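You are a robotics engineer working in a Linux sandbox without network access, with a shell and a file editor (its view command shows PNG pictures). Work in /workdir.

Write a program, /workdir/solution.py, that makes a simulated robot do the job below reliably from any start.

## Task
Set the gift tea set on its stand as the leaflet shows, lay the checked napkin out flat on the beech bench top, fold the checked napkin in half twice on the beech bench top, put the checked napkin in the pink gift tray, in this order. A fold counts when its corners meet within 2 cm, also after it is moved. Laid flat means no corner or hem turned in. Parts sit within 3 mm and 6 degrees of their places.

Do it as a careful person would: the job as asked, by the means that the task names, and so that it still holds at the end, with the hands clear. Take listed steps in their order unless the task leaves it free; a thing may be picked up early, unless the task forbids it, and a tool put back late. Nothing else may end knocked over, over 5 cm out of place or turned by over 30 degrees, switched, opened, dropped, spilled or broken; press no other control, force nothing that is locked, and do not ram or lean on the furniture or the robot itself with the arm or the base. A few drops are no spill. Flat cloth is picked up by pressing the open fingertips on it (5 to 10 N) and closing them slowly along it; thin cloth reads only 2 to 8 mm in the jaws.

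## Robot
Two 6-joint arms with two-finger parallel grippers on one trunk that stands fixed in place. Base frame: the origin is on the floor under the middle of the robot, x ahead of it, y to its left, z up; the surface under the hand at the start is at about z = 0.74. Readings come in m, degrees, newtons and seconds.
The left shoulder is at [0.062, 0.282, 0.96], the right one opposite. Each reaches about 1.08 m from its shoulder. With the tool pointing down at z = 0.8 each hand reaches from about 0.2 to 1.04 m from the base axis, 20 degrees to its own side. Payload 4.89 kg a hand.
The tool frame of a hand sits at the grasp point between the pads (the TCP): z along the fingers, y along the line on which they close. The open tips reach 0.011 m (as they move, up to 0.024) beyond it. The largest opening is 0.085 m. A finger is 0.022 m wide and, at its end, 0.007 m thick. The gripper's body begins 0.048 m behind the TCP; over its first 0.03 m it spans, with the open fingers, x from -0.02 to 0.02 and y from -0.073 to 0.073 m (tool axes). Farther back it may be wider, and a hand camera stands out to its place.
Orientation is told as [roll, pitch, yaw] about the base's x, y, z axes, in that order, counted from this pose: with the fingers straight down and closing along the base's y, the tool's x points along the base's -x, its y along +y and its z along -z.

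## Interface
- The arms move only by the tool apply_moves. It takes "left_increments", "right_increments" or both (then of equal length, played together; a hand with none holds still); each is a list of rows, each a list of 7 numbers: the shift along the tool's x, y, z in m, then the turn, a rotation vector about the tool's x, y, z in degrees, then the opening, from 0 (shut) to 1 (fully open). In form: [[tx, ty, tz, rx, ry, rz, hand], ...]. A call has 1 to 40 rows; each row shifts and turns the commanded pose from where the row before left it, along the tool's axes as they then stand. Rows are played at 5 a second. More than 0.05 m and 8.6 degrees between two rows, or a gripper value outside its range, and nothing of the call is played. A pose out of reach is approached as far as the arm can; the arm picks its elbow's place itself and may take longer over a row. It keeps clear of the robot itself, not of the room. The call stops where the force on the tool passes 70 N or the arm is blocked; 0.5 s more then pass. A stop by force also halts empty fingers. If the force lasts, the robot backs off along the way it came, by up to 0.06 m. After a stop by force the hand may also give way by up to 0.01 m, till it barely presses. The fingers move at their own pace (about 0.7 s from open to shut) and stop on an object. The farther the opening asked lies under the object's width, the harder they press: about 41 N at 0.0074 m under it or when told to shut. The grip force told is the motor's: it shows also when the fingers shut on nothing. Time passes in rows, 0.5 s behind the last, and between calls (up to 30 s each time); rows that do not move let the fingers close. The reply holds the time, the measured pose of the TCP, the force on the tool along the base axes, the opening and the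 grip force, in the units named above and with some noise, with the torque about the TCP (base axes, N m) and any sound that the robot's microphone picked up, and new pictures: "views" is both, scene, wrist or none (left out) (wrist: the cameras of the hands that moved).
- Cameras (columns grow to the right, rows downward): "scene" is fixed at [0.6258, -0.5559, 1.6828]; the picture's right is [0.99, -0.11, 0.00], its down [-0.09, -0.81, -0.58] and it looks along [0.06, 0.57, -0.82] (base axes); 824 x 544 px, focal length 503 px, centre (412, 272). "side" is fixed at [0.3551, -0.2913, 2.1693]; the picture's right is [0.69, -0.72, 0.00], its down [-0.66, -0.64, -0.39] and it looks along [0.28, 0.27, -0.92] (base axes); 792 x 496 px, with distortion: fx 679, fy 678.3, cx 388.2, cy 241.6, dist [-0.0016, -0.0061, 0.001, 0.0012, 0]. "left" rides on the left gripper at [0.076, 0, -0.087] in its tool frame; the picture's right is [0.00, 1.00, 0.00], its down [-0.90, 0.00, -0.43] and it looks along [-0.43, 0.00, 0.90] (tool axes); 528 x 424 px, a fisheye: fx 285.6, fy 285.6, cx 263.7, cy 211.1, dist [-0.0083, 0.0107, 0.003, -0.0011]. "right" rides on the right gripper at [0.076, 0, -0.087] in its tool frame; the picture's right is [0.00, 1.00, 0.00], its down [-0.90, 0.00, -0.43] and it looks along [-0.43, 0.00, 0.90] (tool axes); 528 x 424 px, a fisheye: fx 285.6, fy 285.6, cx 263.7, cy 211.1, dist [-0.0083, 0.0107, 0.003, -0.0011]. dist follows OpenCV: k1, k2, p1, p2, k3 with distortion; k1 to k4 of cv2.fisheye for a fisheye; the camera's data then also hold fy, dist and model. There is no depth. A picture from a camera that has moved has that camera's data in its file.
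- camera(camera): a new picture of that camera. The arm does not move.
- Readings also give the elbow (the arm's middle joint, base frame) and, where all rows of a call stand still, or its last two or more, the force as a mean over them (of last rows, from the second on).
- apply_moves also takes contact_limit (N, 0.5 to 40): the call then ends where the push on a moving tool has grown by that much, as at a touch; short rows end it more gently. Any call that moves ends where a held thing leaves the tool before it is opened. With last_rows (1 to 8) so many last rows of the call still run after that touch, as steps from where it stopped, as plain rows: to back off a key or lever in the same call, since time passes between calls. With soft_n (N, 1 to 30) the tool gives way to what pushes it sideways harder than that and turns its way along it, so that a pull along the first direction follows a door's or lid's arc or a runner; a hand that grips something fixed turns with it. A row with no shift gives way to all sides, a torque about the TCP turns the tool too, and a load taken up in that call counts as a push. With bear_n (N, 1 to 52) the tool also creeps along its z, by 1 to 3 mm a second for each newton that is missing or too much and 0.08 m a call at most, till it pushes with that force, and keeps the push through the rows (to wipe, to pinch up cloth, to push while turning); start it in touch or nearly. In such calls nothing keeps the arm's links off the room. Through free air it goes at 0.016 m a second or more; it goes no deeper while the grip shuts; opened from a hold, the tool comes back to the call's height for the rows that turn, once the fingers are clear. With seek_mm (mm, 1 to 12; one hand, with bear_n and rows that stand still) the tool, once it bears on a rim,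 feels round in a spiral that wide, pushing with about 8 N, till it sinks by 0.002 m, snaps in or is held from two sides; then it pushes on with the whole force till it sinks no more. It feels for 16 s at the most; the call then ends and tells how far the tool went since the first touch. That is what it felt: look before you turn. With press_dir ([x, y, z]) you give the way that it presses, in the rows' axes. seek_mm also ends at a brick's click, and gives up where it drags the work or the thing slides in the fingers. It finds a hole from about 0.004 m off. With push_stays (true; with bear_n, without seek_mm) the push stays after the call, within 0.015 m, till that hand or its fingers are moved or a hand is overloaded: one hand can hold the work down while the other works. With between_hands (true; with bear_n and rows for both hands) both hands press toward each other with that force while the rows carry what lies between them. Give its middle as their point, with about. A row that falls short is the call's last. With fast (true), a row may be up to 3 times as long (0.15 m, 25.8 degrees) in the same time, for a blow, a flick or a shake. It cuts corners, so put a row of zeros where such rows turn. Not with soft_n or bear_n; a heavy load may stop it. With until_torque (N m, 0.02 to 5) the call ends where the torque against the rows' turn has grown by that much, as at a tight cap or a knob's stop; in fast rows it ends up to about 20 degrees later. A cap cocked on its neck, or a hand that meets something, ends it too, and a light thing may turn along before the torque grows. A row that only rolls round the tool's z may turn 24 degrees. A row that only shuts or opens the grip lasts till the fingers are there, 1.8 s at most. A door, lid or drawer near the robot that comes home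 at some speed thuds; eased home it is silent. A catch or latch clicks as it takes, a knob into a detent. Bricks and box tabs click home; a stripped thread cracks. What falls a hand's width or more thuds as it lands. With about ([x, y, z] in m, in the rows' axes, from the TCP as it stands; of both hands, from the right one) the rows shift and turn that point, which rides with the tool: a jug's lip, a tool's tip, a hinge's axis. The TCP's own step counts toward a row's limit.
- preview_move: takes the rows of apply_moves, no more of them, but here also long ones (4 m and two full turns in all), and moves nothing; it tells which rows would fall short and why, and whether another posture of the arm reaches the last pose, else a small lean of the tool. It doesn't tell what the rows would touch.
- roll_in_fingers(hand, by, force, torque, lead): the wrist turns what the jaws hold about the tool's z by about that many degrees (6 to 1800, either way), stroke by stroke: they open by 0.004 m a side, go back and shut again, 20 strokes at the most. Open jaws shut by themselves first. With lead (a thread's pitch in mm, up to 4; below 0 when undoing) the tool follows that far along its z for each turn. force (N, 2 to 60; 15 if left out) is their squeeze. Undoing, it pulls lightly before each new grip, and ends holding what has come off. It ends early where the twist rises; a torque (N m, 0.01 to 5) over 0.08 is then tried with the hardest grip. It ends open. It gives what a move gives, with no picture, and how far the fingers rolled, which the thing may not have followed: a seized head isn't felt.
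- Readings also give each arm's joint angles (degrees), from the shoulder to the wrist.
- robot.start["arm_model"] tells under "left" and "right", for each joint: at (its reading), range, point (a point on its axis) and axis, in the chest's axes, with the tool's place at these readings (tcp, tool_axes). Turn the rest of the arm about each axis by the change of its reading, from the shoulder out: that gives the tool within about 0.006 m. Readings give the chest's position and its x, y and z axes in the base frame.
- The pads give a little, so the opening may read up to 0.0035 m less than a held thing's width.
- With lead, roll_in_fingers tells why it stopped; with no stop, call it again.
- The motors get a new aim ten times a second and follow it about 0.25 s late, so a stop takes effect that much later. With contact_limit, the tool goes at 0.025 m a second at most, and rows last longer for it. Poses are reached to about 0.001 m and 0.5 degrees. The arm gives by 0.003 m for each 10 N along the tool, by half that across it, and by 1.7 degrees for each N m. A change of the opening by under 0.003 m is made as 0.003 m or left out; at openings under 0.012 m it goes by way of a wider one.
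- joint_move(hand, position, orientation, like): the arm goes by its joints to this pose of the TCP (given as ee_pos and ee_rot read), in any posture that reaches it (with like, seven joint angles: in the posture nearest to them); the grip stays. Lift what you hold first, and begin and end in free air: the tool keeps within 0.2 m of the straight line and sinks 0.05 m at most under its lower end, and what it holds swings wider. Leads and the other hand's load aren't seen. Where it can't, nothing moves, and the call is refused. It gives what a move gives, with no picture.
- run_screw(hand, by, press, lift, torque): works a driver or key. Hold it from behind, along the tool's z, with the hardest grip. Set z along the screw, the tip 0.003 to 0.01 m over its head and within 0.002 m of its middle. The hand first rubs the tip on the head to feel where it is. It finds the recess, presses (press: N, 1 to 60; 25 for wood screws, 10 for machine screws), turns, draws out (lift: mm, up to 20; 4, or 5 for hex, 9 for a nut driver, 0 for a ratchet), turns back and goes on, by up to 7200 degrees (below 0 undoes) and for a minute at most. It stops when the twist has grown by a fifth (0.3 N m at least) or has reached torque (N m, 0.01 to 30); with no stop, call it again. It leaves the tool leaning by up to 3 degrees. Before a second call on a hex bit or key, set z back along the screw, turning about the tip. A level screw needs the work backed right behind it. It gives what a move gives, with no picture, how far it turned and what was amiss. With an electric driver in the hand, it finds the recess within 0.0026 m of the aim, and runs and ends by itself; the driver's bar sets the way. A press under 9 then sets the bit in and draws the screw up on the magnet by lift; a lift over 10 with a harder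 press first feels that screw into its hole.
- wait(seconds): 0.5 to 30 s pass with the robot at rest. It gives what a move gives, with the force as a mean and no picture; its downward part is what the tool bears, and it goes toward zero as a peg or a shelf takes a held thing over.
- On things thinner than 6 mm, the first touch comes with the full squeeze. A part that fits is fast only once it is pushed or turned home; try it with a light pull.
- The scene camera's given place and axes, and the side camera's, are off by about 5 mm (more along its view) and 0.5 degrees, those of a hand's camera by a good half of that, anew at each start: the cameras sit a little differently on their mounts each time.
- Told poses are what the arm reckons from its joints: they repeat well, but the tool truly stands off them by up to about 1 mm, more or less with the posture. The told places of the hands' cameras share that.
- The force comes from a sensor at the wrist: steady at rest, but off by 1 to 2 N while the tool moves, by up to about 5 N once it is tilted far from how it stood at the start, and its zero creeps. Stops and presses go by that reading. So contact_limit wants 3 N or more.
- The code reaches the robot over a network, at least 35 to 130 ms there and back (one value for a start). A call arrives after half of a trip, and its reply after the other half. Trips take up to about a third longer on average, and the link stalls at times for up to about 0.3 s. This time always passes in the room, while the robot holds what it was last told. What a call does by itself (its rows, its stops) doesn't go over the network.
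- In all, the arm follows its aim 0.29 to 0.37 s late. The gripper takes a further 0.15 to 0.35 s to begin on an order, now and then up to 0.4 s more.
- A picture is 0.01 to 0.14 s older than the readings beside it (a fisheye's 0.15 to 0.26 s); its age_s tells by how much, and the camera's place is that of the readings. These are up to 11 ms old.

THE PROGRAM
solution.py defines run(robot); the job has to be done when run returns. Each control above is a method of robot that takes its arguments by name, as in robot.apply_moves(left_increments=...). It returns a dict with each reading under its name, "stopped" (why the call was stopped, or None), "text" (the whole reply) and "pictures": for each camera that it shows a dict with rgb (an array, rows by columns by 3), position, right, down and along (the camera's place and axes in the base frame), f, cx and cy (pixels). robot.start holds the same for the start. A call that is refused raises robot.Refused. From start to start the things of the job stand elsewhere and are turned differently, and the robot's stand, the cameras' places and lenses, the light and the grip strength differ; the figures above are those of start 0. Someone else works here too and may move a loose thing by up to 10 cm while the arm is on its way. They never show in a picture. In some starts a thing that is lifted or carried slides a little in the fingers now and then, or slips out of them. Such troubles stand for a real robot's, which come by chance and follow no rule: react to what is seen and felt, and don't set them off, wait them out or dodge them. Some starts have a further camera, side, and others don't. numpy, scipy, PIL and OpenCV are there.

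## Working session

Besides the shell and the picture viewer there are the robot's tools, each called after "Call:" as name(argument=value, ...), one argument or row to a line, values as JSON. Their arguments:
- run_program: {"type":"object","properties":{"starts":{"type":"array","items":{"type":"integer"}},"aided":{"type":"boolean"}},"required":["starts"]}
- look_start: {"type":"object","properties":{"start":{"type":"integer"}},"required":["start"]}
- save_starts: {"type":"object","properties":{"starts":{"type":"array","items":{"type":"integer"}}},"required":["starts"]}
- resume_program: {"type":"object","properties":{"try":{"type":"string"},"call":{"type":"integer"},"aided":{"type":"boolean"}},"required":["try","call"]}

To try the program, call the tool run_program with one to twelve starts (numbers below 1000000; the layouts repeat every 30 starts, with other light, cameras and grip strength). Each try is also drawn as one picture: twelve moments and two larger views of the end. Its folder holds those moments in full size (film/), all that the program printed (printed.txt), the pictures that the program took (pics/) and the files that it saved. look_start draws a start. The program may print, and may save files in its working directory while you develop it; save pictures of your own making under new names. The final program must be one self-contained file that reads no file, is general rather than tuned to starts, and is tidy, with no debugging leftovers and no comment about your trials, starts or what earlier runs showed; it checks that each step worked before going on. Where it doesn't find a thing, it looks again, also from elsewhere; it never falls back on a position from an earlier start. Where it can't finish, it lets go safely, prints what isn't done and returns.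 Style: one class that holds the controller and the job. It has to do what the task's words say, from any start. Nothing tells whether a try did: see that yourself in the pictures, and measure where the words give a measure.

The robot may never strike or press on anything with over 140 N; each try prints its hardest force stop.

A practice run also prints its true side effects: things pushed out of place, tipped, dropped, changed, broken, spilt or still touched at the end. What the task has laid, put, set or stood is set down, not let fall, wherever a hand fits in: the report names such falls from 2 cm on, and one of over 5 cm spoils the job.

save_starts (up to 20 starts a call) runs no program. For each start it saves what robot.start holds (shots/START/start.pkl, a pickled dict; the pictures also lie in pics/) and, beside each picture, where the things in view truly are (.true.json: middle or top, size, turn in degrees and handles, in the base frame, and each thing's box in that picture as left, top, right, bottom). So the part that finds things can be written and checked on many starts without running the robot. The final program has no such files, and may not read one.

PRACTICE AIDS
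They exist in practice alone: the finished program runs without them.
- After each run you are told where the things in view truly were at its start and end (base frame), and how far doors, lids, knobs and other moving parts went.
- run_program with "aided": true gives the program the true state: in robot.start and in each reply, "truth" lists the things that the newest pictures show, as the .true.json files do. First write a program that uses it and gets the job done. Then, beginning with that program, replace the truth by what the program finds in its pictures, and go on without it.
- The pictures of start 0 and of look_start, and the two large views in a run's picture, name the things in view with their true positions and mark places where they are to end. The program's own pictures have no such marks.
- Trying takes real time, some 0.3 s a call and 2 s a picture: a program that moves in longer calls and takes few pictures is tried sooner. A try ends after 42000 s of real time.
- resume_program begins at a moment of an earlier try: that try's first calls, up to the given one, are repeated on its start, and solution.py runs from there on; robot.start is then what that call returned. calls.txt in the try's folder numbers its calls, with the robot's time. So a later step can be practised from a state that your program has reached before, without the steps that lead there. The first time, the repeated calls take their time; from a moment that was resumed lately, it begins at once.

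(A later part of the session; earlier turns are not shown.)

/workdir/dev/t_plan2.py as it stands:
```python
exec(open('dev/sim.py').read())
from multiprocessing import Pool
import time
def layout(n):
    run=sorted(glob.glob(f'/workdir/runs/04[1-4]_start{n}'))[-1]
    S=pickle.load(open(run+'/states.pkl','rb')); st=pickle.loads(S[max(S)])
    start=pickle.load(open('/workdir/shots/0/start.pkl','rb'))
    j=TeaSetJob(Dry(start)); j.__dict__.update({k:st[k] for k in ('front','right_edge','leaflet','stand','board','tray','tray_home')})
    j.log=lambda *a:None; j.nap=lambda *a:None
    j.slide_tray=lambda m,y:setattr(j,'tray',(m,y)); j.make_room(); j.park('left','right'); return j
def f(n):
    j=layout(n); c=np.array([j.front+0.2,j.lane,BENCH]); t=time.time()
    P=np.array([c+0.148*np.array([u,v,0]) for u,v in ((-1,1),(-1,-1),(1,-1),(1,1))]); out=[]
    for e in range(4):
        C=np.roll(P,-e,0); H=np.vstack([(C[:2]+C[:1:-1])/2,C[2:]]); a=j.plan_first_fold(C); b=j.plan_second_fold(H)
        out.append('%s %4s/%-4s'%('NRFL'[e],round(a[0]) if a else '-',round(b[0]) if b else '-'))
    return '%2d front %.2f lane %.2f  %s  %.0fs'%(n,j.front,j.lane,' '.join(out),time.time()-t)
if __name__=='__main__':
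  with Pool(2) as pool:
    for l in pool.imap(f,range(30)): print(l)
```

View /workdir/runs/072_start4/film.png

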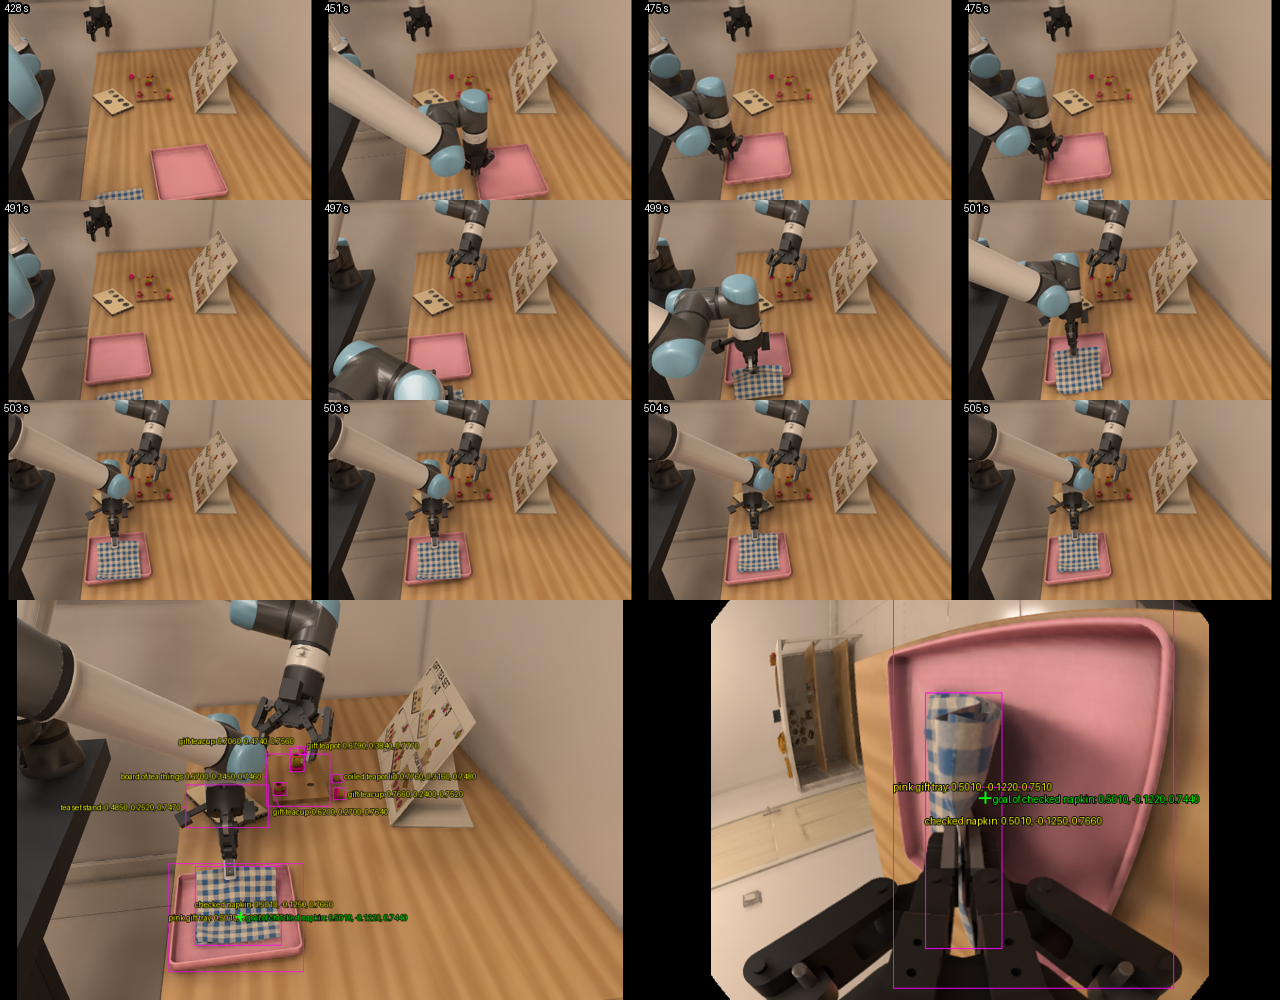

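```bash
cd /workdir && cat dev/t_plan7.py; ls v/*.pkl dev/*.pkl 2>/dev/null
```

```text
exec(open('dev/t_plan2.py').read().split('def f(n)')[0].replace("04[1-4]_start{n}","04[1-46]_start{n}"))
def f(n):
    j=layout(n); out=[]
    for dx in (0.19,0.21,0.24):
        c=np.array([j.front+dx,j.lane,BENCH])
        P=np.array([c+0.148*np.array([u,v,0]) for u,v in ((-1,1),(-1,-1),(1,-1),(1,1))])
        out.append('F%4s'%(round(j.cost) if j.plan_fold(np.roll(P,-2,0)) else '-'))
    return '%2d front %.2f lane %.2f  %s'%(n,j.front,j.lane,' '.join(out))
with Pool(2) as pool:
    R=list(pool.imap(f,range(30)))
    for a,b in zip(R[:15],R[15:]): print(a,'   ',b)
v/cal.pkl
v/surveys.pkl
v/views.pkl
```

```bash
cd /workdir && ls && ls src dev && wc -l src/* && cat mk.sh && cat src/a_head.py
```

```text
__pycache__
dev
lg.sh
mk.sh
mont.py
pics
runs
shots
solution.py
src
src_061
src_067
src_068
start0
truth.py
v
dev:
base.py
base2.py
cam.py
e1.py
e10.py
e11.py
e2.py
e3.py
e4.py
e5.py
e6.py
e7.py
e8.py
e9.py
f_cloth_arcfold.txt
f_cloth_ridge.txt
g_fold_ridge.txt
g_fold_strip.txt
g_fold_wipe.txt
kin.py
ll.py
log.py
m1.py
m10.py
m11.py
m2.py
m3.py
m4.py
m5.py
m6.py
m7.py
m8.py
m9.py
nl.sh
off.py
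rl.sh
rm.py
rm.sh
sim.py
state.py
t_after.py
t_bias.py
t_c.py
t_cal.py
t_camoff.py
t_close.py
t_col.py
t_dry.py
t_edge.py
t_edge2.py
t_edge3.py
t_f1.py
t_f2.py
t_fing.py
t_first.py
t_fit0.py
t_fit1.py
t_fold.py
t_fold2.py
t_fold3.py
t_fold4.py
t_folded.py
t_home.py
t_id.py
t_last.py
t_lies.py
t_load.py
t_mask.py
t_noplan.py
t_pair.py
t_pair0.py
t_parts.py
t_peek.py
t_plan.py
t_plan2.py
t_plan3.py
t_plan4.py
t_plan5.py
t_plan6.py
t_plan7.py
t_raw.py
t_rel.py
t_restand.py
t_ridge.py
t_s.py
t_sc.py
t_scene.py
t_seat.py
t_seq.py
t_shape.py
t_short.py
t_stand.py
t_stock.py
t_stock2.py
t_survey.py
t_tab.py
t_tips.py
t_top.py
t_twist.py
t_views.py
t_w.py
t_why.py
t_x4.py
t_yaw.py
t_z.py
tl.sh
tools.py
v.sh
x1.py
x1v.sh
x2.py
x3.py
x4.py
x5.py
x6.py
xl.sh
xv.sh
xx.py

src:
a_head.py
a_model.py
b_motion.py
c_scene.py
d_tea.py
e_tray.py
f_cloth.py
g_fold.py
h_job.py
   225 src/a_head.py
   178 src/a_model.py
   247 src/b_motion.py
   149 src/c_scene.py
   349 src/d_tea.py
    55 src/e_tray.py
   402 src/f_cloth.py
   191 src/g_fold.py
    17 src/h_job.py
  1813 total
cat src/[a-y]_*.py dev/log.py dev/$1.py > solution.py
python3 dev/state.py $2 $3 >> solution.py
python3 -m py_compile solution.py
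"""Sets the gift tea set on its stand, then lays out, folds and trays the checked napkin."""
import contextlib
import functools
import itertools

import cv2
import numpy as np
from scipy.ndimage import gaussian_filter1d, map_coordinates
from scipy.optimize import least_squares, minimize
from scipy.spatial.transform import Rotation

UP = np.array([0.0, 0.0, 1.0])
SIDE = {"left": 1, "right": -1}
OTHER = {"left": "right", "right": "left"}

# The robot: lengths in m, openings as fractions of the widest one.
JAWS = 0.085
TIP = 0.024
CAMERA = np.array([0.076, 0.0, -0.087])
JOINT_LOW = np.array([-165, -42, 16, -60, 22, -170])
JOINT_HIGH = np.array([165, 105, 154, 265, 158, 170])
LINK_RADII = np.array([0.06, 0.06, 0.05, 0.05, 0.05, 0.045, 0.035, 0.035, 0.02])
PAD_EDGES = np.array([[[12.4, 42.6, -21.3], [12.4, 42.6, 1.7]], [[8.9, 43.1, 10.7], [8.9, 47.6, 10.7]],
                      [[-4.6, 42.6, 10.7], [6.4, 42.6, 10.7]]]) / 1000

# The things of the job: half length, half width and height.
BENCH = 0.74
STAND = (0.1, 0.058, 0.014)
BOARD = (0.115, 0.07, 0.013)
TRAY = (0.11, 0.11, 0.022)
NAPKIN = 0.297
SHIFTS = (0.0, 0.07, -0.07)
GATHER = 0.036
VARIANT = {}
SEATS = np.array([[0.0, 0.0245], [-0.072, -0.0315], [-0.024, -0.0315], [0.024, -0.0315], [0.072, -0.0315]])
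SEAT_RADII = np.array([0.0194, 0.0157, 0.0157, 0.0157, 0.0157])


def unit(v):
    v = np.asarray(v, float)
    return v / (np.linalg.norm(v) + 1e-12)


def level(v, z=0.0):
    """The point over or under v at the height z."""
    return np.array([v[0], v[1], z], float)


def heading(degrees):
    return np.array([np.cos(np.radians(degrees)), np.sin(np.radians(degrees)), 0.0])


def bearing_of(v):
    return np.degrees(np.arctan2(v[1], v[0]))


def angle(a, b):
    return np.degrees(np.arccos(np.clip(unit(a) @ unit(b), -1, 1)))


def turn(axis, degrees):
    return Rotation.from_rotvec(unit(axis) * np.radians(degrees)).as_matrix()


def swing(a, b):
    """The shortest turn that takes the direction a to b, as a rotation vector."""
    return unit(np.cross(a, b)) * np.radians(angle(a, b))


def tool(camera_side, toward=UP, lean=0.0):
    """Axes of a tool that points down, its body then leaned toward a level direction."""
    x = unit(level(camera_side))
    axes = np.column_stack([x, np.cross(-UP, x), -UP])
    return turn(np.cross(UP, toward), lean) @ axes if lean else axes


def project(picture, points):
    """Pixels at which a hand camera shows the points."""
    q = (points - picture["position"]) @ picture["axes"]
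    r = np.hypot(q[..., 0], q[..., 1]) + 1e-12
    t = np.arctan2(r, q[..., 2])
    k, t2 = picture["dist"], t * t
    scale = t * (1 + t2 * (k[0] + t2 * (k[1] + t2 * (k[2] + t2 * k[3])))) / r
    return q[..., :2] * scale[..., None] * picture["focal"] + picture["centre"]


def tones(image, blur=0.7):
    """Blueness, greenness and brightness of an image in which the beech is grey."""
    red, green, blue = np.log(cv2.GaussianBlur(image, (0, 0), blur) + 4).transpose(2, 0, 1)
    return blue - red, green - red - 0.45 * (blue - red), green


def grown(mask, cells):
    """The mask grown, or below zero shrunk, by so many cells."""
    size = 2 * int(round(abs(cells))) + 1
    disc = cv2.getStructuringElement(cv2.MORPH_ELLIPSE, (size, size))
    return (cv2.dilate if cells > 0 else cv2.erode)(mask.astype(np.uint8), disc) > 0


def blobs(mask, least):
    """The connected parts of a mask that have at least so many cells, largest first."""
    _, labels, stats, _ = cv2.connectedComponentsWithStats(mask.astype(np.uint8))
    areas = stats[1:, cv2.CC_STAT_AREA]
    return [labels == i + 1 for i in np.argsort(-areas) if areas[i] >= least]


def rectangle(points):
    """Middle, yaw and side lengths of the least rectangle round these points of the bench."""
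    middle, sides, yaw = cv2.minAreaRect((points[:, :2] * 1000).astype(np.float32))
    return level(middle) / 1000 + BENCH * UP, yaw, np.array(sides) / 1000


def box_gap(points, place, size):
    """Distance of the points from a box that stands on the bench at place (middle, yaw); below zero inside."""
    local = (points - place[0]) @ turn(UP, place[1])
    out = np.abs(local - [0, 0, size[2] - 1]) - [size[0], size[1], 1]
    return np.linalg.norm(np.maximum(out, 0), axis=-1) + np.minimum(out.max(-1), 0)


def arm(hand, p, axes):
    """Joint angles and link segments of the arm that holds its tool there; None out of reach."""
    side, z = SIDE[hand], axes[:, 2]
    base, wrist = np.array([0.06, 0.42 * side, 0.96]), p - 0.242 * z
    w = wrist - base
    radius = np.hypot(w[0], w[1])
    if radius < 0.15:
        return None
    pan = np.arctan2(w[1], w[0]) + side * np.arcsin(0.134 / radius)
    out = np.array([np.cos(pan), np.sin(pan), 0.0])
    inward = side * np.array([out[1], -out[0], 0.0])
    bend = unit(np.cross(inward, z)) * side
    u, v = w @ out - 0.1 * bend @ out, w[2] - 0.1 * bend[2]
    cosine = (u * u + v * v - 0.425 ** 2 - 0.392 ** 2) / (2 * 0.425 * 0.392)
    if abs(cosine) > 0.99:
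        return None
    elbow = np.arccos(cosine)
    shoulder = np.arctan2(u, v) - np.arctan2(0.392 * np.sin(elbow), 0.425 + 0.392 * cosine)
    joints = np.degrees([-side * pan, shoulder, elbow, shoulder + elbow + np.arctan2(bend[2], bend @ out),
                         np.arccos(z @ inward), side * np.arctan2(-axes[:, 1] @ bend, -axes[:, 0] @ bend)])
    joints[3] = (joints[3] + 76) % 360 - 76
    knee, cuff = base + 0.425 * (np.sin(shoulder) * out + np.cos(shoulder) * UP), base + u * out + v * UP
    links = [(base + 0.138 * inward, knee + 0.138 * inward), (knee + 0.16 * inward, knee), (knee, cuff),
             (cuff, cuff + 0.134 * inward), (wrist - 0.1 * bend, wrist), (wrist, p - 0.1 * z),
             (p + axes @ CAMERA, p + axes @ [-0.04, 0, -0.1]),
             (p + axes @ [0, -0.04, -0.05], p + axes @ [0, 0.04, -0.05]), (p - 0.05 * z, p)]
    return joints, np.array(links)


def link_points(links):
    steps = np.linspace(0, 1, 7)[None, :, None]
    return (links[:, :1] + (links[:, 1:] - links[:, :1]) * steps).reshape(-1, 3), np.repeat(LINK_RADII, 7)


def arm_gap(links, others):
    (a, ra), (b, rb) = link_points(links), link_points(others)
    return (np.linalg.norm(a[:, None] - b, axis=-1) - ra[:, None] - rb).min()


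def reach(hand, p, axes):
    """Like arm, but None also where a joint is near its end."""
    found = arm(hand, p, axes)
    return found if found and (found[0] > JOINT_LOW).all() and (found[0] < JOINT_HIGH).all() else None


def tip_reach(opening):
    return np.interp(opening, [0, 0.15, 0.3, 0.45, 0.6, 0.8, 1], [23.9, 24.4, 23.7, 22.8, 20.7, 16.7, 10.9]) / 1000


def gripper_sections(opening):
    """Cross-sections of one finger and its links: inner y, outer y, half width in x, z (tool axes)."""
    a, z = opening * JAWS / 2, tip_reach(opening)
    return np.array([[a, a + 0.008, 0.011, z], [a, a + 0.009, 0.011, z - 0.02], [a, a + 0.014, 0.011, z - 0.037],
                     [a, a + 0.031, 0.0135, z - 0.045], [a * 0.7, a + 0.033, 0.0195, z - 0.056],
                     [0, 0.06 + 0.013 * opening, 0.02, -0.062], [0, 0.05, 0.038, -0.08], [0, 0.045, 0.045, -0.2]])


def gripper_points(opening, spacing=0.006):
    """Points on the gripper and on its camera, in tool axes."""
    sections, points = gripper_sections(opening), []
    for a, b in zip(sections, sections[1:]):
        for t in np.linspace(0, 1, min(5, 2 + int((a[3] - b[3]) / spacing)))[:-1]:
            inner, outer, half, z = a + t * (b - a)
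            points += [(x * half, s * y, z) for x in (-1, 0, 1) for y in np.linspace(inner, outer, 3) for s in (-1, 1)]
    box = CAMERA + np.array(list(itertools.product((-0.015, 0.02), (-0.022, 0, 0.022), (-0.03, 0.01))))
    return np.vstack([points, box])


def gripper_gap(balls, p, axes, opening):
    """Least distance of the balls (x, y, z, radius) from the gripper, for each of its poses."""
    q = (balls[:, :3] - p[:, None]) @ axes
    *sizes, heights = gripper_sections(opening)[::-1].T
    inner, outer, half = (np.interp(q[..., 2], heights, size) for size in sizes)
    x, y = np.abs(q[..., 0]), np.abs(q[..., 1])
    out = np.stack([x - half, np.maximum(inner - y, y - outer), q[..., 2] - heights[-1]], -1)
    gap = np.linalg.norm(np.maximum(out, 0), axis=-1) + np.minimum(out.max(-1), 0)
    return (np.minimum(gap, np.linalg.norm(q - CAMERA, axis=-1) - 0.035) - balls[:, 3]).min(-1, initial=1.0)


def joined(frame, pose):
    """A pose (or many) that is given within a frame, in the frame's surroundings."""
    return frame[0] + pose[0] @ frame[1].T, frame[1] @ pose[1]


def within(frame, pose):
    return (pose[0] - frame[0]) @ frame[1], frame[1].T @ pose[1]


def between(hand, start, goal, fractions):
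    """Poses on the way from start to goal; the tool rolls the way its last joint can go."""
    (p, axes), (p1, axes1) = start, goal
    tilt, roll = turns(hand, start, goal)
    return [(p + f * (p1 - p), Rotation.from_rotvec(tilt * f).as_matrix() @ axes @ turn(UP, roll * f))
            for f in fractions]


def turns(hand, start, goal):
    tilt = swing(start[1][:, 2], goal[1][:, 2])
    rest = (Rotation.from_rotvec(tilt).as_matrix() @ start[1]).T @ goal[1]
    roll = np.degrees(np.arctan2(rest[1, 0], rest[0, 0]))
    a, b = arm(hand, *start), arm(hand, *goal)
    if a and b:
        roll += 360 * np.round((SIDE[hand] * (a[0][5] - b[0][5]) - roll) / 360)
    return tilt, roll
```

```bash
cd /workdir && cat src/a_model.py && cat src/b_motion.py
```

```text
# Shapes of the parts in mm, x toward the pot's spout and the cup's handle. Each is made of coloured chains of level
# rings (x, z, radius of the ring, radius of its wire); two neighbours in a chain span a convex piece.
GREY, MAGENTA, ORANGE, OLIVE, DARK = (125, 125, 125), (150, 22, 140), (165, 72, 85), (105, 102, 28), (24, 22, 5)
SHAPES = {
    "pot": [(MAGENTA, [(0, 5.9, 13.1, 5.6)]),
            (OLIVE, [(0, 23.3, 3.5, 12.8), (0, 31.5, 7.2, 9.5)]),
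            (OLIVE, [(13, 18.2, 0, 4.5), (21.1, 24.6, 0, 5.3), (27.1, 36.2, 0, 4), (34.8, 43.6, 0, 2.3)]),
            (OLIVE, [(-16, 19.5, 0, 2.6), (-24.5, 21.7, 0, 2.3), (-26.5, 30.6, 0, 2.6), (-23.9, 39.1, 0, 2.6),
                     (-19.7, 41.2, 0, 2.7), (-14, 39, 0, 2.6)]),
            (ORANGE, [(0, 41.7, 12.6, 1.8)]),
            (DARK, [(0, 43.4, 10.4, 0)])],
    "lid": [(OLIVE, [(0, 1.2, 6, 1.3), (0, 6.9, 6.6, 1.4)]),
            (OLIVE, [(0, 9.3, 8.7, 2.8), (0, 17, 3.2, 2.4)]),
            (MAGENTA, [(0, 22.1, 0, 3.6)])],
    "cup": [(MAGENTA, [(0, 2.9, 12.1, 3)]),
            (OLIVE, [(0, 9.1, 5.4, 3.9), (0, 18.2, 9.2, 1.4)]),
            (OLIVE, [(9.2, 9.9, 0, 2), (14.8, 9.9, 0, 1.4), (17.5, 14.4, 0, 1.8), (15.5, 19.4, 0, 1.8), (9, 19, 0, 1.9)]),
            (MAGENTA, [(0, 21, 9, 1.8)]),
            (DARK, [(0, 21.8, 6.4, 0)])]}
MIDDLE = {"pot": 0.025 * UP, "lid": 0.011 * UP, "cup": 0.01 * UP}
RADIUS = {"pot": 0.042, "lid": 0.016, "cup": 0.021}
LYING = {"pot": (93, 78), "lid": (55, None), "cup": (106, 113)}
RIGHTING = {"pot": (8, 15, 22), "lid": (8, 15), "cup": (15, 25, 35, 45)}
ORDER = ("pot", "lid", "cup", "cup", "cup", "cup")
SEAT_FLOOR, LID_HEIGHT, LID_HOLE = 0.01, 0.037, 0.007
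# Where the pads may hold a part: middle and width in mm, the line on which they close (None: any level one), cost.
HOLDS = {"pot": [((0, 0, 29), 36, (0, 1, 0), 0), ((4.2, 0, 37.1), 67.4, (0.99, 0, 0.14), 2), ((0, 0, 5.9), 37.4, None, 2)],
         "lid": [((0, 0, 9.3), 23, None, 0)],
         "cup": [((0, 0, 21), 21.6, None, 0), ((0, 0, 2.9), 30.2, None, 1)]}
PLAY = 0.012
CIRCLE = np.array([heading(a)[:2] for a in range(0, 360, 20)])


def pieces_of(shape, steps):
    """The convex pieces of a shape, each a colour and its balls (x, y, z, radius) in m."""
    pieces = []
    for colour, rings in shape:
        for pair in list(zip(rings, rings[1:])) or [rings]:
            balls = [(x + ring * u, ring * v, z, wire) for x, z, ring, wire in np.linspace(pair[0], pair[-1], steps ** (len(pair) - 1))
                     for u, v in CIRCLE[:None if ring else 1]]
            pieces.append((colour, np.array(balls) / 1000))
    return pieces


PIECES = {kind: pieces_of(shape, 2) for kind, shape in SHAPES.items()}
BALLS = {kind: np.vstack([balls for _, balls in pieces_of(shape, 4)]) for kind, shape in SHAPES.items()}


def middle_of(kind, pose):
    return pose[0] + pose[1] @ MIDDLE[kind]


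def balls_of(kind, pose):
    return np.column_stack([pose[0] + BALLS[kind][:, :3] @ pose[1].T, BALLS[kind][:, 3]])


@functools.cache
def grips(kind):
    """For each hold of a part: its width, and the tool poses in the part's axes that take it there, with their costs."""
    holds = []
    for middle, width, line, price in HOLDS[kind]:
        width, found = width / 1000, []
        for y in (unit(line), -unit(line)) if line else [heading(a) for a in range(0, 360, 15)]:
            x = unit(np.cross(UP, y))
            for lean in range(0, 360, 10):
                axes = turn(y, lean) @ np.column_stack([x, y, np.cross(x, y)])
                found += [(np.array(middle) / 1000 + axes @ [aside, 0, depth - tip_reach(width / JAWS)], axes,
                           price + 0.005 / depth + (aside / 0.005) ** 2 + 3 * abs(y[0]) * (kind != "lid"))
                          for aside in (0, -0.004, 0.004, -0.007, 0.007) for depth in (0.002, 0.004, 0.008)]
        p, axes, cost = (np.array(column) for column in zip(*found))
        close, wide = (gripper_gap(BALLS[kind], p, axes, (width + play) / JAWS) for play in (0.004, PLAY))
        fit = (close > 0.0015) & (wide > 0.002)
        holds.append((width, p[fit], axes[fit], (cost + np.maximum(0, 0.005 - wide) / 0.002)[fit]))
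    return holds


def marks(image, blur):
    """+1 where an image shows olive, -1 where it shows magenta or orange, 0 elsewhere."""
    green = tones(image, blur)[1]
    return np.clip((green - 0.05) / 0.22, 0, 1) - np.clip((-green - 0.1) / 0.45, 0, 1)


def paint(canvas, view, kind, pose):
    """Draws a part on a canvas that spans the view."""
    eye, scale = (view["eye"] - pose[0]) @ pose[1], len(canvas) / view["span"]
    for colour, balls in sorted(PIECES[kind], key=lambda piece: -abs(piece[1][0, 2] + piece[1][-1, 2] - 2 * eye[2])):
        q = (balls[:, :3] - eye) @ (pose[1].T @ view["axes"])
        rim = (q[:, None, :2] + balls[:, None, 3:] * CIRCLE) / q[:, None, 2:] * scale + (len(canvas) - 1) / 2
        cv2.fillConvexPoly(canvas, cv2.convexHull((16 * rim.reshape(-1, 2)).astype(np.int32)), colour, shift=4)
    return canvas


def window(picture, centre, radius, cell, others=()):
    """What a picture shows round a point, as a plain camera aimed at it would see it, and the other parts there."""
    eye, n = picture["position"], int(2 * radius / cell)
    along, distance = unit(centre - eye), np.linalg.norm(centre - eye)
    right = unit(np.cross(picture["axes"][:, 1], along))
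    down, steps = np.cross(along, right), (np.arange(n) - (n - 1) / 2) * cell
    u, v = project(picture, centre + steps[:, None] * right + steps[:, None, None] * down).astype(np.float32).transpose(2, 0, 1)
    view = {"eye": eye, "axes": np.column_stack([right, down, along]), "span": n * cell / distance,
            "marks": marks(cv2.remap(picture["rgb"], u, v, cv2.INTER_LINEAR), 0.6),
            "behind": np.full((3 * n, 3 * n, 3), GREY, np.uint8)}
    before = np.zeros((n, n, 3), np.uint8)
    for other in others:
        ray = middle_of(*other) - eye
        if angle(ray, along) < 40:
            paint(view["behind"] if np.linalg.norm(ray) > distance else before, view, *other)
    view["seen"] = cv2.remap(picture["seen"], u, v, cv2.INTER_NEAREST) * ~grown(before.any(-1), 0.0015 / cell)
    return view


def expected(view, part=None):
    canvas = paint(view["behind"].copy(), view, *part) if part else view["behind"]
    return marks(cv2.resize(canvas, view["marks"].shape, interpolation=cv2.INTER_AREA).astype(np.float32), 1.1)


def misfit(views, kind, pose, blur):
    errors = [(expected(view, (kind, pose)) - view["marks"]) * view["seen"] for view in views]
    return np.concatenate([cv2.GaussianBlur(error, (0, 0), blur).ravel() for error in errors])


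def mismatch(view, kind, pose):
    """How badly the part at this pose explains the view there: 0 if fully, 1 if it could as well be missing."""
    shape = paint(np.zeros((*view["marks"].shape, 3), np.uint8), view, kind, pose).any(-1)
    near, drawn = grown(shape, 3) * view["seen"], expected(view, (kind, pose))
    return (np.sum(near * (drawn - view["marks"]) ** 2) + 5) / (np.sum(near * (drawn - expected(view)) ** 2) + 5)


def nudged(kind, pose, change):
    """The pose shifted (mm) and turned about the part's middle (in steps of 3 degrees)."""
    axes = Rotation.from_rotvec(3 * change[3:], degrees=True).as_matrix() @ pose[1]
    return middle_of(kind, pose) + change[:3] / 1000 - axes @ MIDDLE[kind], axes


def refine(views, kind, pose, blur, freedom=np.eye(6)):
    """The nearby pose at which the part best explains the views, and the error that is left."""
    errors, step = misfit(views, kind, pose, blur), 0.3 + 0.3 * blur
    for _ in range(8):
        slopes = np.column_stack([misfit(views, kind, nudged(kind, pose, step * way), blur)
                                  - misfit(views, kind, nudged(kind, pose, -step * way), blur) for way in freedom]) / (2 * step)
        change = -np.linalg.solve(slopes.T @ slopes + 0.3 * np.eye(len(freedom)), slopes.T @ errors) @ freedom
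        trials = [nudged(kind, pose, share * np.clip(change, -6, 6)) for share in (0.5, 1, 2)]
        best, left = min(((trial, misfit(views, kind, trial, blur)) for trial in trials), key=lambda t: t[1] @ t[1])
        if left @ left > 0.998 * (errors @ errors):
            break
        pose, errors = best, left
    return pose, float(errors @ errors)


def centred(views, middle):
    """Where the rays through the coloured patches nearest to the views' middles meet."""
    matrix, target = 0.01 * np.eye(3), 0.01 * middle
    for view in views:
        n = len(view["marks"])
        patches = [np.argwhere(patch) - (n - 1) / 2 for patch in blobs(grown(np.abs(view["marks"]) * view["seen"] > 0.4, 2), 60)]
        for patch in sorted(patches, key=lambda cells: np.linalg.norm(cells, axis=1).min())[:1]:
            ray = unit(view["axes"] @ [*(patch.mean(0)[::-1] * view["span"] / n), 1])
            across = np.eye(3) - np.outer(ray, ray)
            matrix, target = matrix + across, target + across @ view["eye"]
    return np.linalg.solve(matrix, target)


def search(views, kind, middle):
    """The best pose of a part whose middle is near that point, however it is turned, and the error that is left."""
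    def error(pose, blur):
        return np.square(misfit(views, kind, pose, blur)).sum()

    spins = range(0, 360, 360 if kind == "lid" else 60)
    turned = [turn(heading(way), tilt) @ turn(UP, spin)
              for tilt, ways in ((0, 1), (35, 6), (65, 10), (95, 12), (125, 9), (155, 4), (180, 1))
              for way in np.arange(ways) * 360 / ways for spin in spins]
    starts = sorted(((middle - axes @ MIDDLE[kind], axes) for axes in turned), key=lambda pose: error(pose, 2.0))
    starts = starts[:5] + [next(pose for pose in starts if pose[1][2, 2] > 0.99)]
    pose = min((refine(views, kind, start, 1.5) for start in starts), key=lambda fit: fit[1])[0]
    pose = min(((pose[0], pose[1] @ turn(UP, spin)) for spin in range(0, 360, 15)), key=lambda spun: error(spun, 1.0))
    return refine(views, kind, pose, 1.0)


class Trouble(Exception):
    """A step could not be done as planned."""


class TeaSetJob:
    """Controller of the two arms and the job that they do."""

    def __init__(self, robot):
        self.robot = robot
        self.reading = robot.start
        self.opening = {hand: 1.0 for hand in SIDE}
        self.mount = {hand: CAMERA for hand in SIDE}
        self.balance = {hand: np.ones(3, np.float32) for hand in SIDE}
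        self.front = self.right_edge = self.leaflet = self.stand = self.board = None
        self.tray = self.tray_home = self.napkin = self.heap = self.spine = None
        self.peeling = False
        self.loose, self.placed, self.play = [], {}, PLAY

    # ------------------------------------------------------------------ motion

    def pose(self, hand):
        turned = Rotation.from_euler("xyz", self.reading[hand + "_ee_rot"], degrees=True).as_matrix()
        return np.array(self.reading[hand + "_ee_pos"], float), turned @ np.diag([-1.0, 1.0, -1.0])

    def width(self, hand):
        return self.reading[hand + "_opening"]

    def holding(self, hand):
        return self.opening[hand] < 0.05 and self.width(hand) > 0.0007

    def force(self, hand):
        return np.array(self.reading[hand + "_contact_force"], float)

    @staticmethod
    def to(p=None, axes=None, opening=None, rows=1):
        """A waypoint; what is left out stays as it is."""
        return p, axes, opening, rows

    def move(self, ways, step=0.04, degrees=8.0, **options):
        """Plays the hands' waypoints together. True if a touch ended the move early."""
        now = {hand: (self.pose(hand), self.opening[hand]) for hand in ways}
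        rows = {hand: [] for hand in ways}
        for waypoints in itertools.zip_longest(*ways.values(), fillvalue=self.to()):
            goals, count = {}, 1
            for hand, (p, axes, opening, least) in zip(ways, waypoints):
                start, was = now[hand]
                goal = (start[0] if p is None else p, start[1] if axes is None else axes)
                goals[hand] = (goal, was if opening is None else float(np.clip(opening, 0, 1)))
                tilt, roll = turns(hand, start, goal)
                count = max(count, least, int(np.ceil(np.linalg.norm(goal[0] - start[0]) / step)),
                            int(np.ceil(np.hypot(np.degrees(np.linalg.norm(tilt)), roll) / degrees)))
            for hand, (goal, opening) in goals.items():
                poses = between(hand, now[hand][0], goal, np.linspace(0, 1, count + 1))
                for (p, axes), (p1, axes1), g in zip(poses, poses[1:], np.linspace(now[hand][1], opening, count + 1)[1:]):
                    spin = Rotation.from_matrix(axes.T @ axes1).as_rotvec(degrees=True)
                    rows[hand].append([float(v) for v in (*((p1 - p) @ axes), *spin, g)])
            now = goals
        for first in range(0, len(rows[hand]), 40):
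            chunk = {hand + "_increments": rows[hand][first:first + 40] for hand in ways}
            self.reading = self.robot.apply_moves(**chunk, **options)
            for hand in ways:
                self.opening[hand] = chunk[hand + "_increments"][-1][6]
            if self.reading["stopped"]:
                if "contact_limit" in options:
                    return True
                raise Trouble("a move was stopped: " + self.reading["stopped"])
        for hand, ((p, axes), _) in now.items():
            if not options and np.linalg.norm(self.pose(hand)[0] - p) > 0.008:
                raise Trouble(f"the {hand} hand fell short of its place")
        return False

    def go(self, hand, *waypoints, **options):
        return self.move({hand: list(waypoints)}, **options)

    def free(self, poses):
        """Whether the arms reach these poses, clear of each other, the bench and the leaflet."""
        arms = {hand: reach(hand, *poses[hand]) if hand in poses else arm(hand, *self.pose(hand)) for hand in SIDE}
        if any(arms[hand] is None for hand in poses):
            return False
        for hand in poses:
            points, radii = link_points(arms[hand][1])
            points, radii = points[:-14], radii[:-14]
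            over_bench = points[:, 1] + radii + 0.03 > (self.right_edge or -1)
            if (points[:, 2] - radii < BENCH)[over_bench].any() or (self.leaflet_gap(points) < radii + 0.005).any():
                return False
        return None in arms.values() or arm_gap(arms["left"][1], arms["right"][1]) > 0.014

    def leaflet_gap(self, points):
        """Distance of the points from the wedge that the leaning leaflet fills."""
        if self.leaflet is None:
            return np.ones(points.shape[:-1])
        foot, back, half = self.leaflet
        q = points - foot
        return np.max([0.59 * q[..., 2] - 0.81 * q @ back, np.abs(q @ np.cross(UP, back)) - half, q[..., 2] - 0.27], 0)

    def passable(self, stations):
        """Whether the way through these stations (each: hand -> pose) is free."""
        if not all(self.free(station) for station in stations[1:]):
            return False
        for a, b in zip(stations, stations[1:]):
            ways = {hand: between(hand, a[hand], b[hand], np.linspace(0, 1, 7)[1:-1]) for hand in b}
            if not all(self.free(dict(zip(ways, poses))) for poses in zip(*ways.values())):
                return False
        return True

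    @staticmethod
    def aloft(pose, floor):
        """The pose, raised till all of the gripper is above the floor."""
        p, axes = pose
        lowest = p[2] + min((gripper_points(opening, 1) @ axes[2]).min() for opening in (0, 1))
        return p + max(0.0, floor - lowest) * UP, axes

    def route(self, goals, floor=BENCH + 0.1):
        """Stations that take the hands to their goals over everything on the bench, or None."""
        start = {hand: self.pose(hand) for hand in goals}
        lifted, above = ({hand: self.aloft(poses[hand], floor) for hand in goals} for poses in (start, goals))
        rest = {hand: np.array([0.5, 0.3 * SIDE[hand], floor + 0.1]) for hand in goals}
        resting = [{hand: (rest[hand], tool(poses[hand][1][:, 0])) for hand in goals} for poses in (lifted, above)]
        for start, first in itertools.product(([lifted], [lifted, *resting]), (None, *goals)[:2 * len(goals) - 1]):
            stations = start + ([{**start[-1], first: above[first]}] if first else []) + [above, goals]
            if self.passable(stations):
                return stations
        return None

    def travel(self, goals, opening=None, floor=BENCH + 0.1):
        stations = self.route(goals, floor)
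        if stations is None:
            self.park(*(OTHER[hand] for hand in goals))
            stations = self.route(goals, floor)
        if stations is None:
            raise Trouble("no free way for the arm")
        self.move({hand: [self.to(*station[hand], opening if i else None) for i, station in enumerate(stations)]
                   + [self.to(rows=2)] for hand in goals})

    def ways_aside(self, hand):
        """A free way that takes the hand to its resting place beside the work, or None; and the plainest way there."""
        place, now = np.array([0.45, 0.47 * SIDE[hand], 1.0]), self.pose(hand)
        start = self.aloft(now, BENCH + 0.07)
        upright = tool(start[1][:, 0])
        goals = [(place, tool(side)) for side in (upright[:, 0], heading(180), heading(90 * SIDE[hand]))]
        detours = [[], [(start[0] + 0.03 * UP, upright)], [(np.array([0.6, start[0][1] + 0.1 * SIDE[hand], 0.93]), upright)]]
        ways = [[start, *detour, goal] for detour in detours for goal in goals]
        return next((way for way in ways if self.passable([{hand: pose} for pose in [now, *way]])), None), ways[4]

    def park(self, *hands):
        for hand in (hand for hand in hands if not self.holding(hand)):
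            way, blind = self.ways_aside(hand)
            if np.linalg.norm(self.pose(hand)[0] - blind[-1][0]) > 0.01:
                other = None if way else self.ways_aside(OTHER[hand])[0]
                if other and not self.holding(OTHER[hand]):
                    self.go(OTHER[hand], *(self.to(*pose) for pose in other))
                    way = self.ways_aside(hand)[0]
                try:
                    self.go(hand, *(self.to(*pose) for pose in way or blind))
                except Trouble:
                    self.swing_to(hand, blind[-1][0])

    def swing_to(self, hand, place):
        """Leaves it to the robot to find a way for the empty hand to this place."""
        try:
            self.reading = self.robot.joint_move(hand=hand, position=place.tolist(), orientation=[0, 0, 0], like=self.robot.start[hand + "_joint angles"])
        except self.robot.Refused as refusal:
            raise Trouble(f"the {hand} arm cannot get out of the way") from refusal

    def effort(self, hand, pose):
        """How far the joints have to go to this pose, in degrees."""
        a, b = arm(hand, *self.pose(hand)), arm(hand, *pose)
        return np.abs(a[0] - b[0]).max() + 0.3 * abs(b[0][5]) if a and b else 360.0

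    # ------------------------------------------------------------------ pictures

    def shoot(self, hand):
        return self.develop(hand, self.robot.camera(camera=hand)["pictures"][hand])

    def develop(self, hand, raw):
        """A hand camera's picture with its calibrated place and a mask of what the gripper leaves visible."""
        p, axes = self.pose(hand)
        picture = {"rgb": raw["rgb"] * self.balance[hand], "hand": hand, "tool": (p, axes), "dist": raw["dist"],
                   "focal": np.array([raw["f"], raw["fy"]]), "centre": np.array([raw["cx"], raw["cy"]]),
                   "position": p + axes @ self.mount[hand], "axes": np.column_stack([raw["right"], raw["down"], raw["along"]])}
        rows, columns = np.indices(raw["rgb"].shape[:2])
        seen = (np.hypot(columns - raw["cx"], rows - raw["cy"]) < 1.02 * raw["f"]).astype(np.uint8)
        sections = gripper_sections(np.clip(self.width(hand) / JAWS, 0, 1))[:-1]
        for a, b, side in ((a, b, side) for a, b in zip(sections, sections[1:]) for side in (-1, 1)):
            corners = [(x * (s[2] + 0.001), side * y, s[3] + 0.001) for s in (a, b) for x in (-1, 1)
                       for y in np.linspace(s[0] - 0.002, s[1] + 0.003, 4)]
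            pixels = project(picture, p + np.array(corners) @ axes.T)
            cv2.fillConvexPoly(seen, cv2.convexHull(pixels.round().astype(np.int32)), 0)
        picture["seen"] = seen
        return picture

    def calibrate(self, pictures):
        """Finds where a camera truly sits from the edges of the open fingers in its pictures."""
        first = pictures[0]
        p, axes = first["tool"]
        shade = np.mean([np.log(cv2.GaussianBlur(picture["rgb"][..., 0], (0, 0), 0.8) + 4) for picture in pictures], 0)
        edges = np.linspace(PAD_EDGES[:, 0], PAD_EDGES[:, 1], 12)
        points = p + np.stack([edges, edges * [1, -1, 1]]) @ axes.T
        along = np.diff(project(first, points[:, [0, -1]]), axis=1)
        across = along[..., ::-1] * [1, -1] / np.linalg.norm(along, axis=-1, keepdims=True)
        across *= np.array([[-1, 1, 1], [1, -1, -1]])[:, None, :, None]

        def dullness(millimetres):
            pixels = project({**first, "position": p + axes @ CAMERA + first["axes"] @ millimetres / 1000}, points)
            light, dark = (map_coordinates(shade, (pixels + s * across).T[::-1], order=1) for s in (1, -1))
            return -np.sqrt(np.maximum((light - dark).mean(1), 0)).sum()

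        rough = min(itertools.product(range(-9, 10), range(-9, 10), range(-12, 13, 2)), key=dullness)
        fine = minimize(dullness, rough, method="Nelder-Mead", options={"initial_simplex": rough + np.eye(4, 3)})
        self.mount[first["hand"]] = CAMERA + first["axes"] @ fine.x / 1000 @ axes
        for picture in pictures:
            picture["position"] = joined(picture["tool"], (self.mount[first["hand"]], np.eye(3)))[0]

    @staticmethod
    def viewpoint(target, distance, bearing, tilt):
        """Tool pose whose camera sees the target from that bearing, tilt degrees off the vertical."""
        side = heading(bearing)
        axes = tool(side, side, tilt - 15)
        return target - axes @ (CAMERA + distance * np.array([-0.259, 0, 0.966])), axes

    def look(self, hands, target, distance, bearings=range(0, 360, 45), tilts=(5, 15, 30)):
        """A picture of the target from the handiest of these viewpoints, or None."""
        for tilt in tilts:
            options = [(hand, self.viewpoint(target, distance, bearing, tilt)) for hand in hands for bearing in bearings]
            options = [(hand, pose) for hand, pose in options if reach(hand, *pose)]
            for hand, pose in sorted(options, key=lambda option: self.effort(*option)):
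                if np.linalg.norm(level(self.pose(OTHER[hand])[0] - target)) < 0.27 or not self.route({hand: pose}):
                    self.park(OTHER[hand])
                if self.route({hand: pose}):
                    self.travel({hand: pose}, 1.0)
                    return self.shoot(hand)
        return None

    @staticmethod
    def plan_view(pictures, low, high, cell, z=BENCH):
        """The plane at height z as seen from straight above: colours, what was seen, and the cells' places."""
        x, y = np.meshgrid(np.arange(low[0], high[0], cell), np.arange(low[1], high[1], cell), indexing="ij")
        places = np.stack([x, y, np.full_like(x, z)], -1)
        image, best = np.ones(places.shape, np.float32), np.zeros(x.shape)
        for picture in pictures:
            u, v = project(picture, places).astype(np.float32).transpose(2, 0, 1)
            rays = picture["position"] - places
            steep = rays[..., 2] / (rays ** 2).sum(-1) * cv2.remap(picture["seen"], u, v, cv2.INTER_NEAREST)
            better = steep > best
            image[better] = cv2.remap(picture["rgb"], u, v, cv2.INTER_LINEAR, borderMode=cv2.BORDER_REPLICATE)[better]
            best = np.maximum(best, steep)
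        return image, best > 0, places
```

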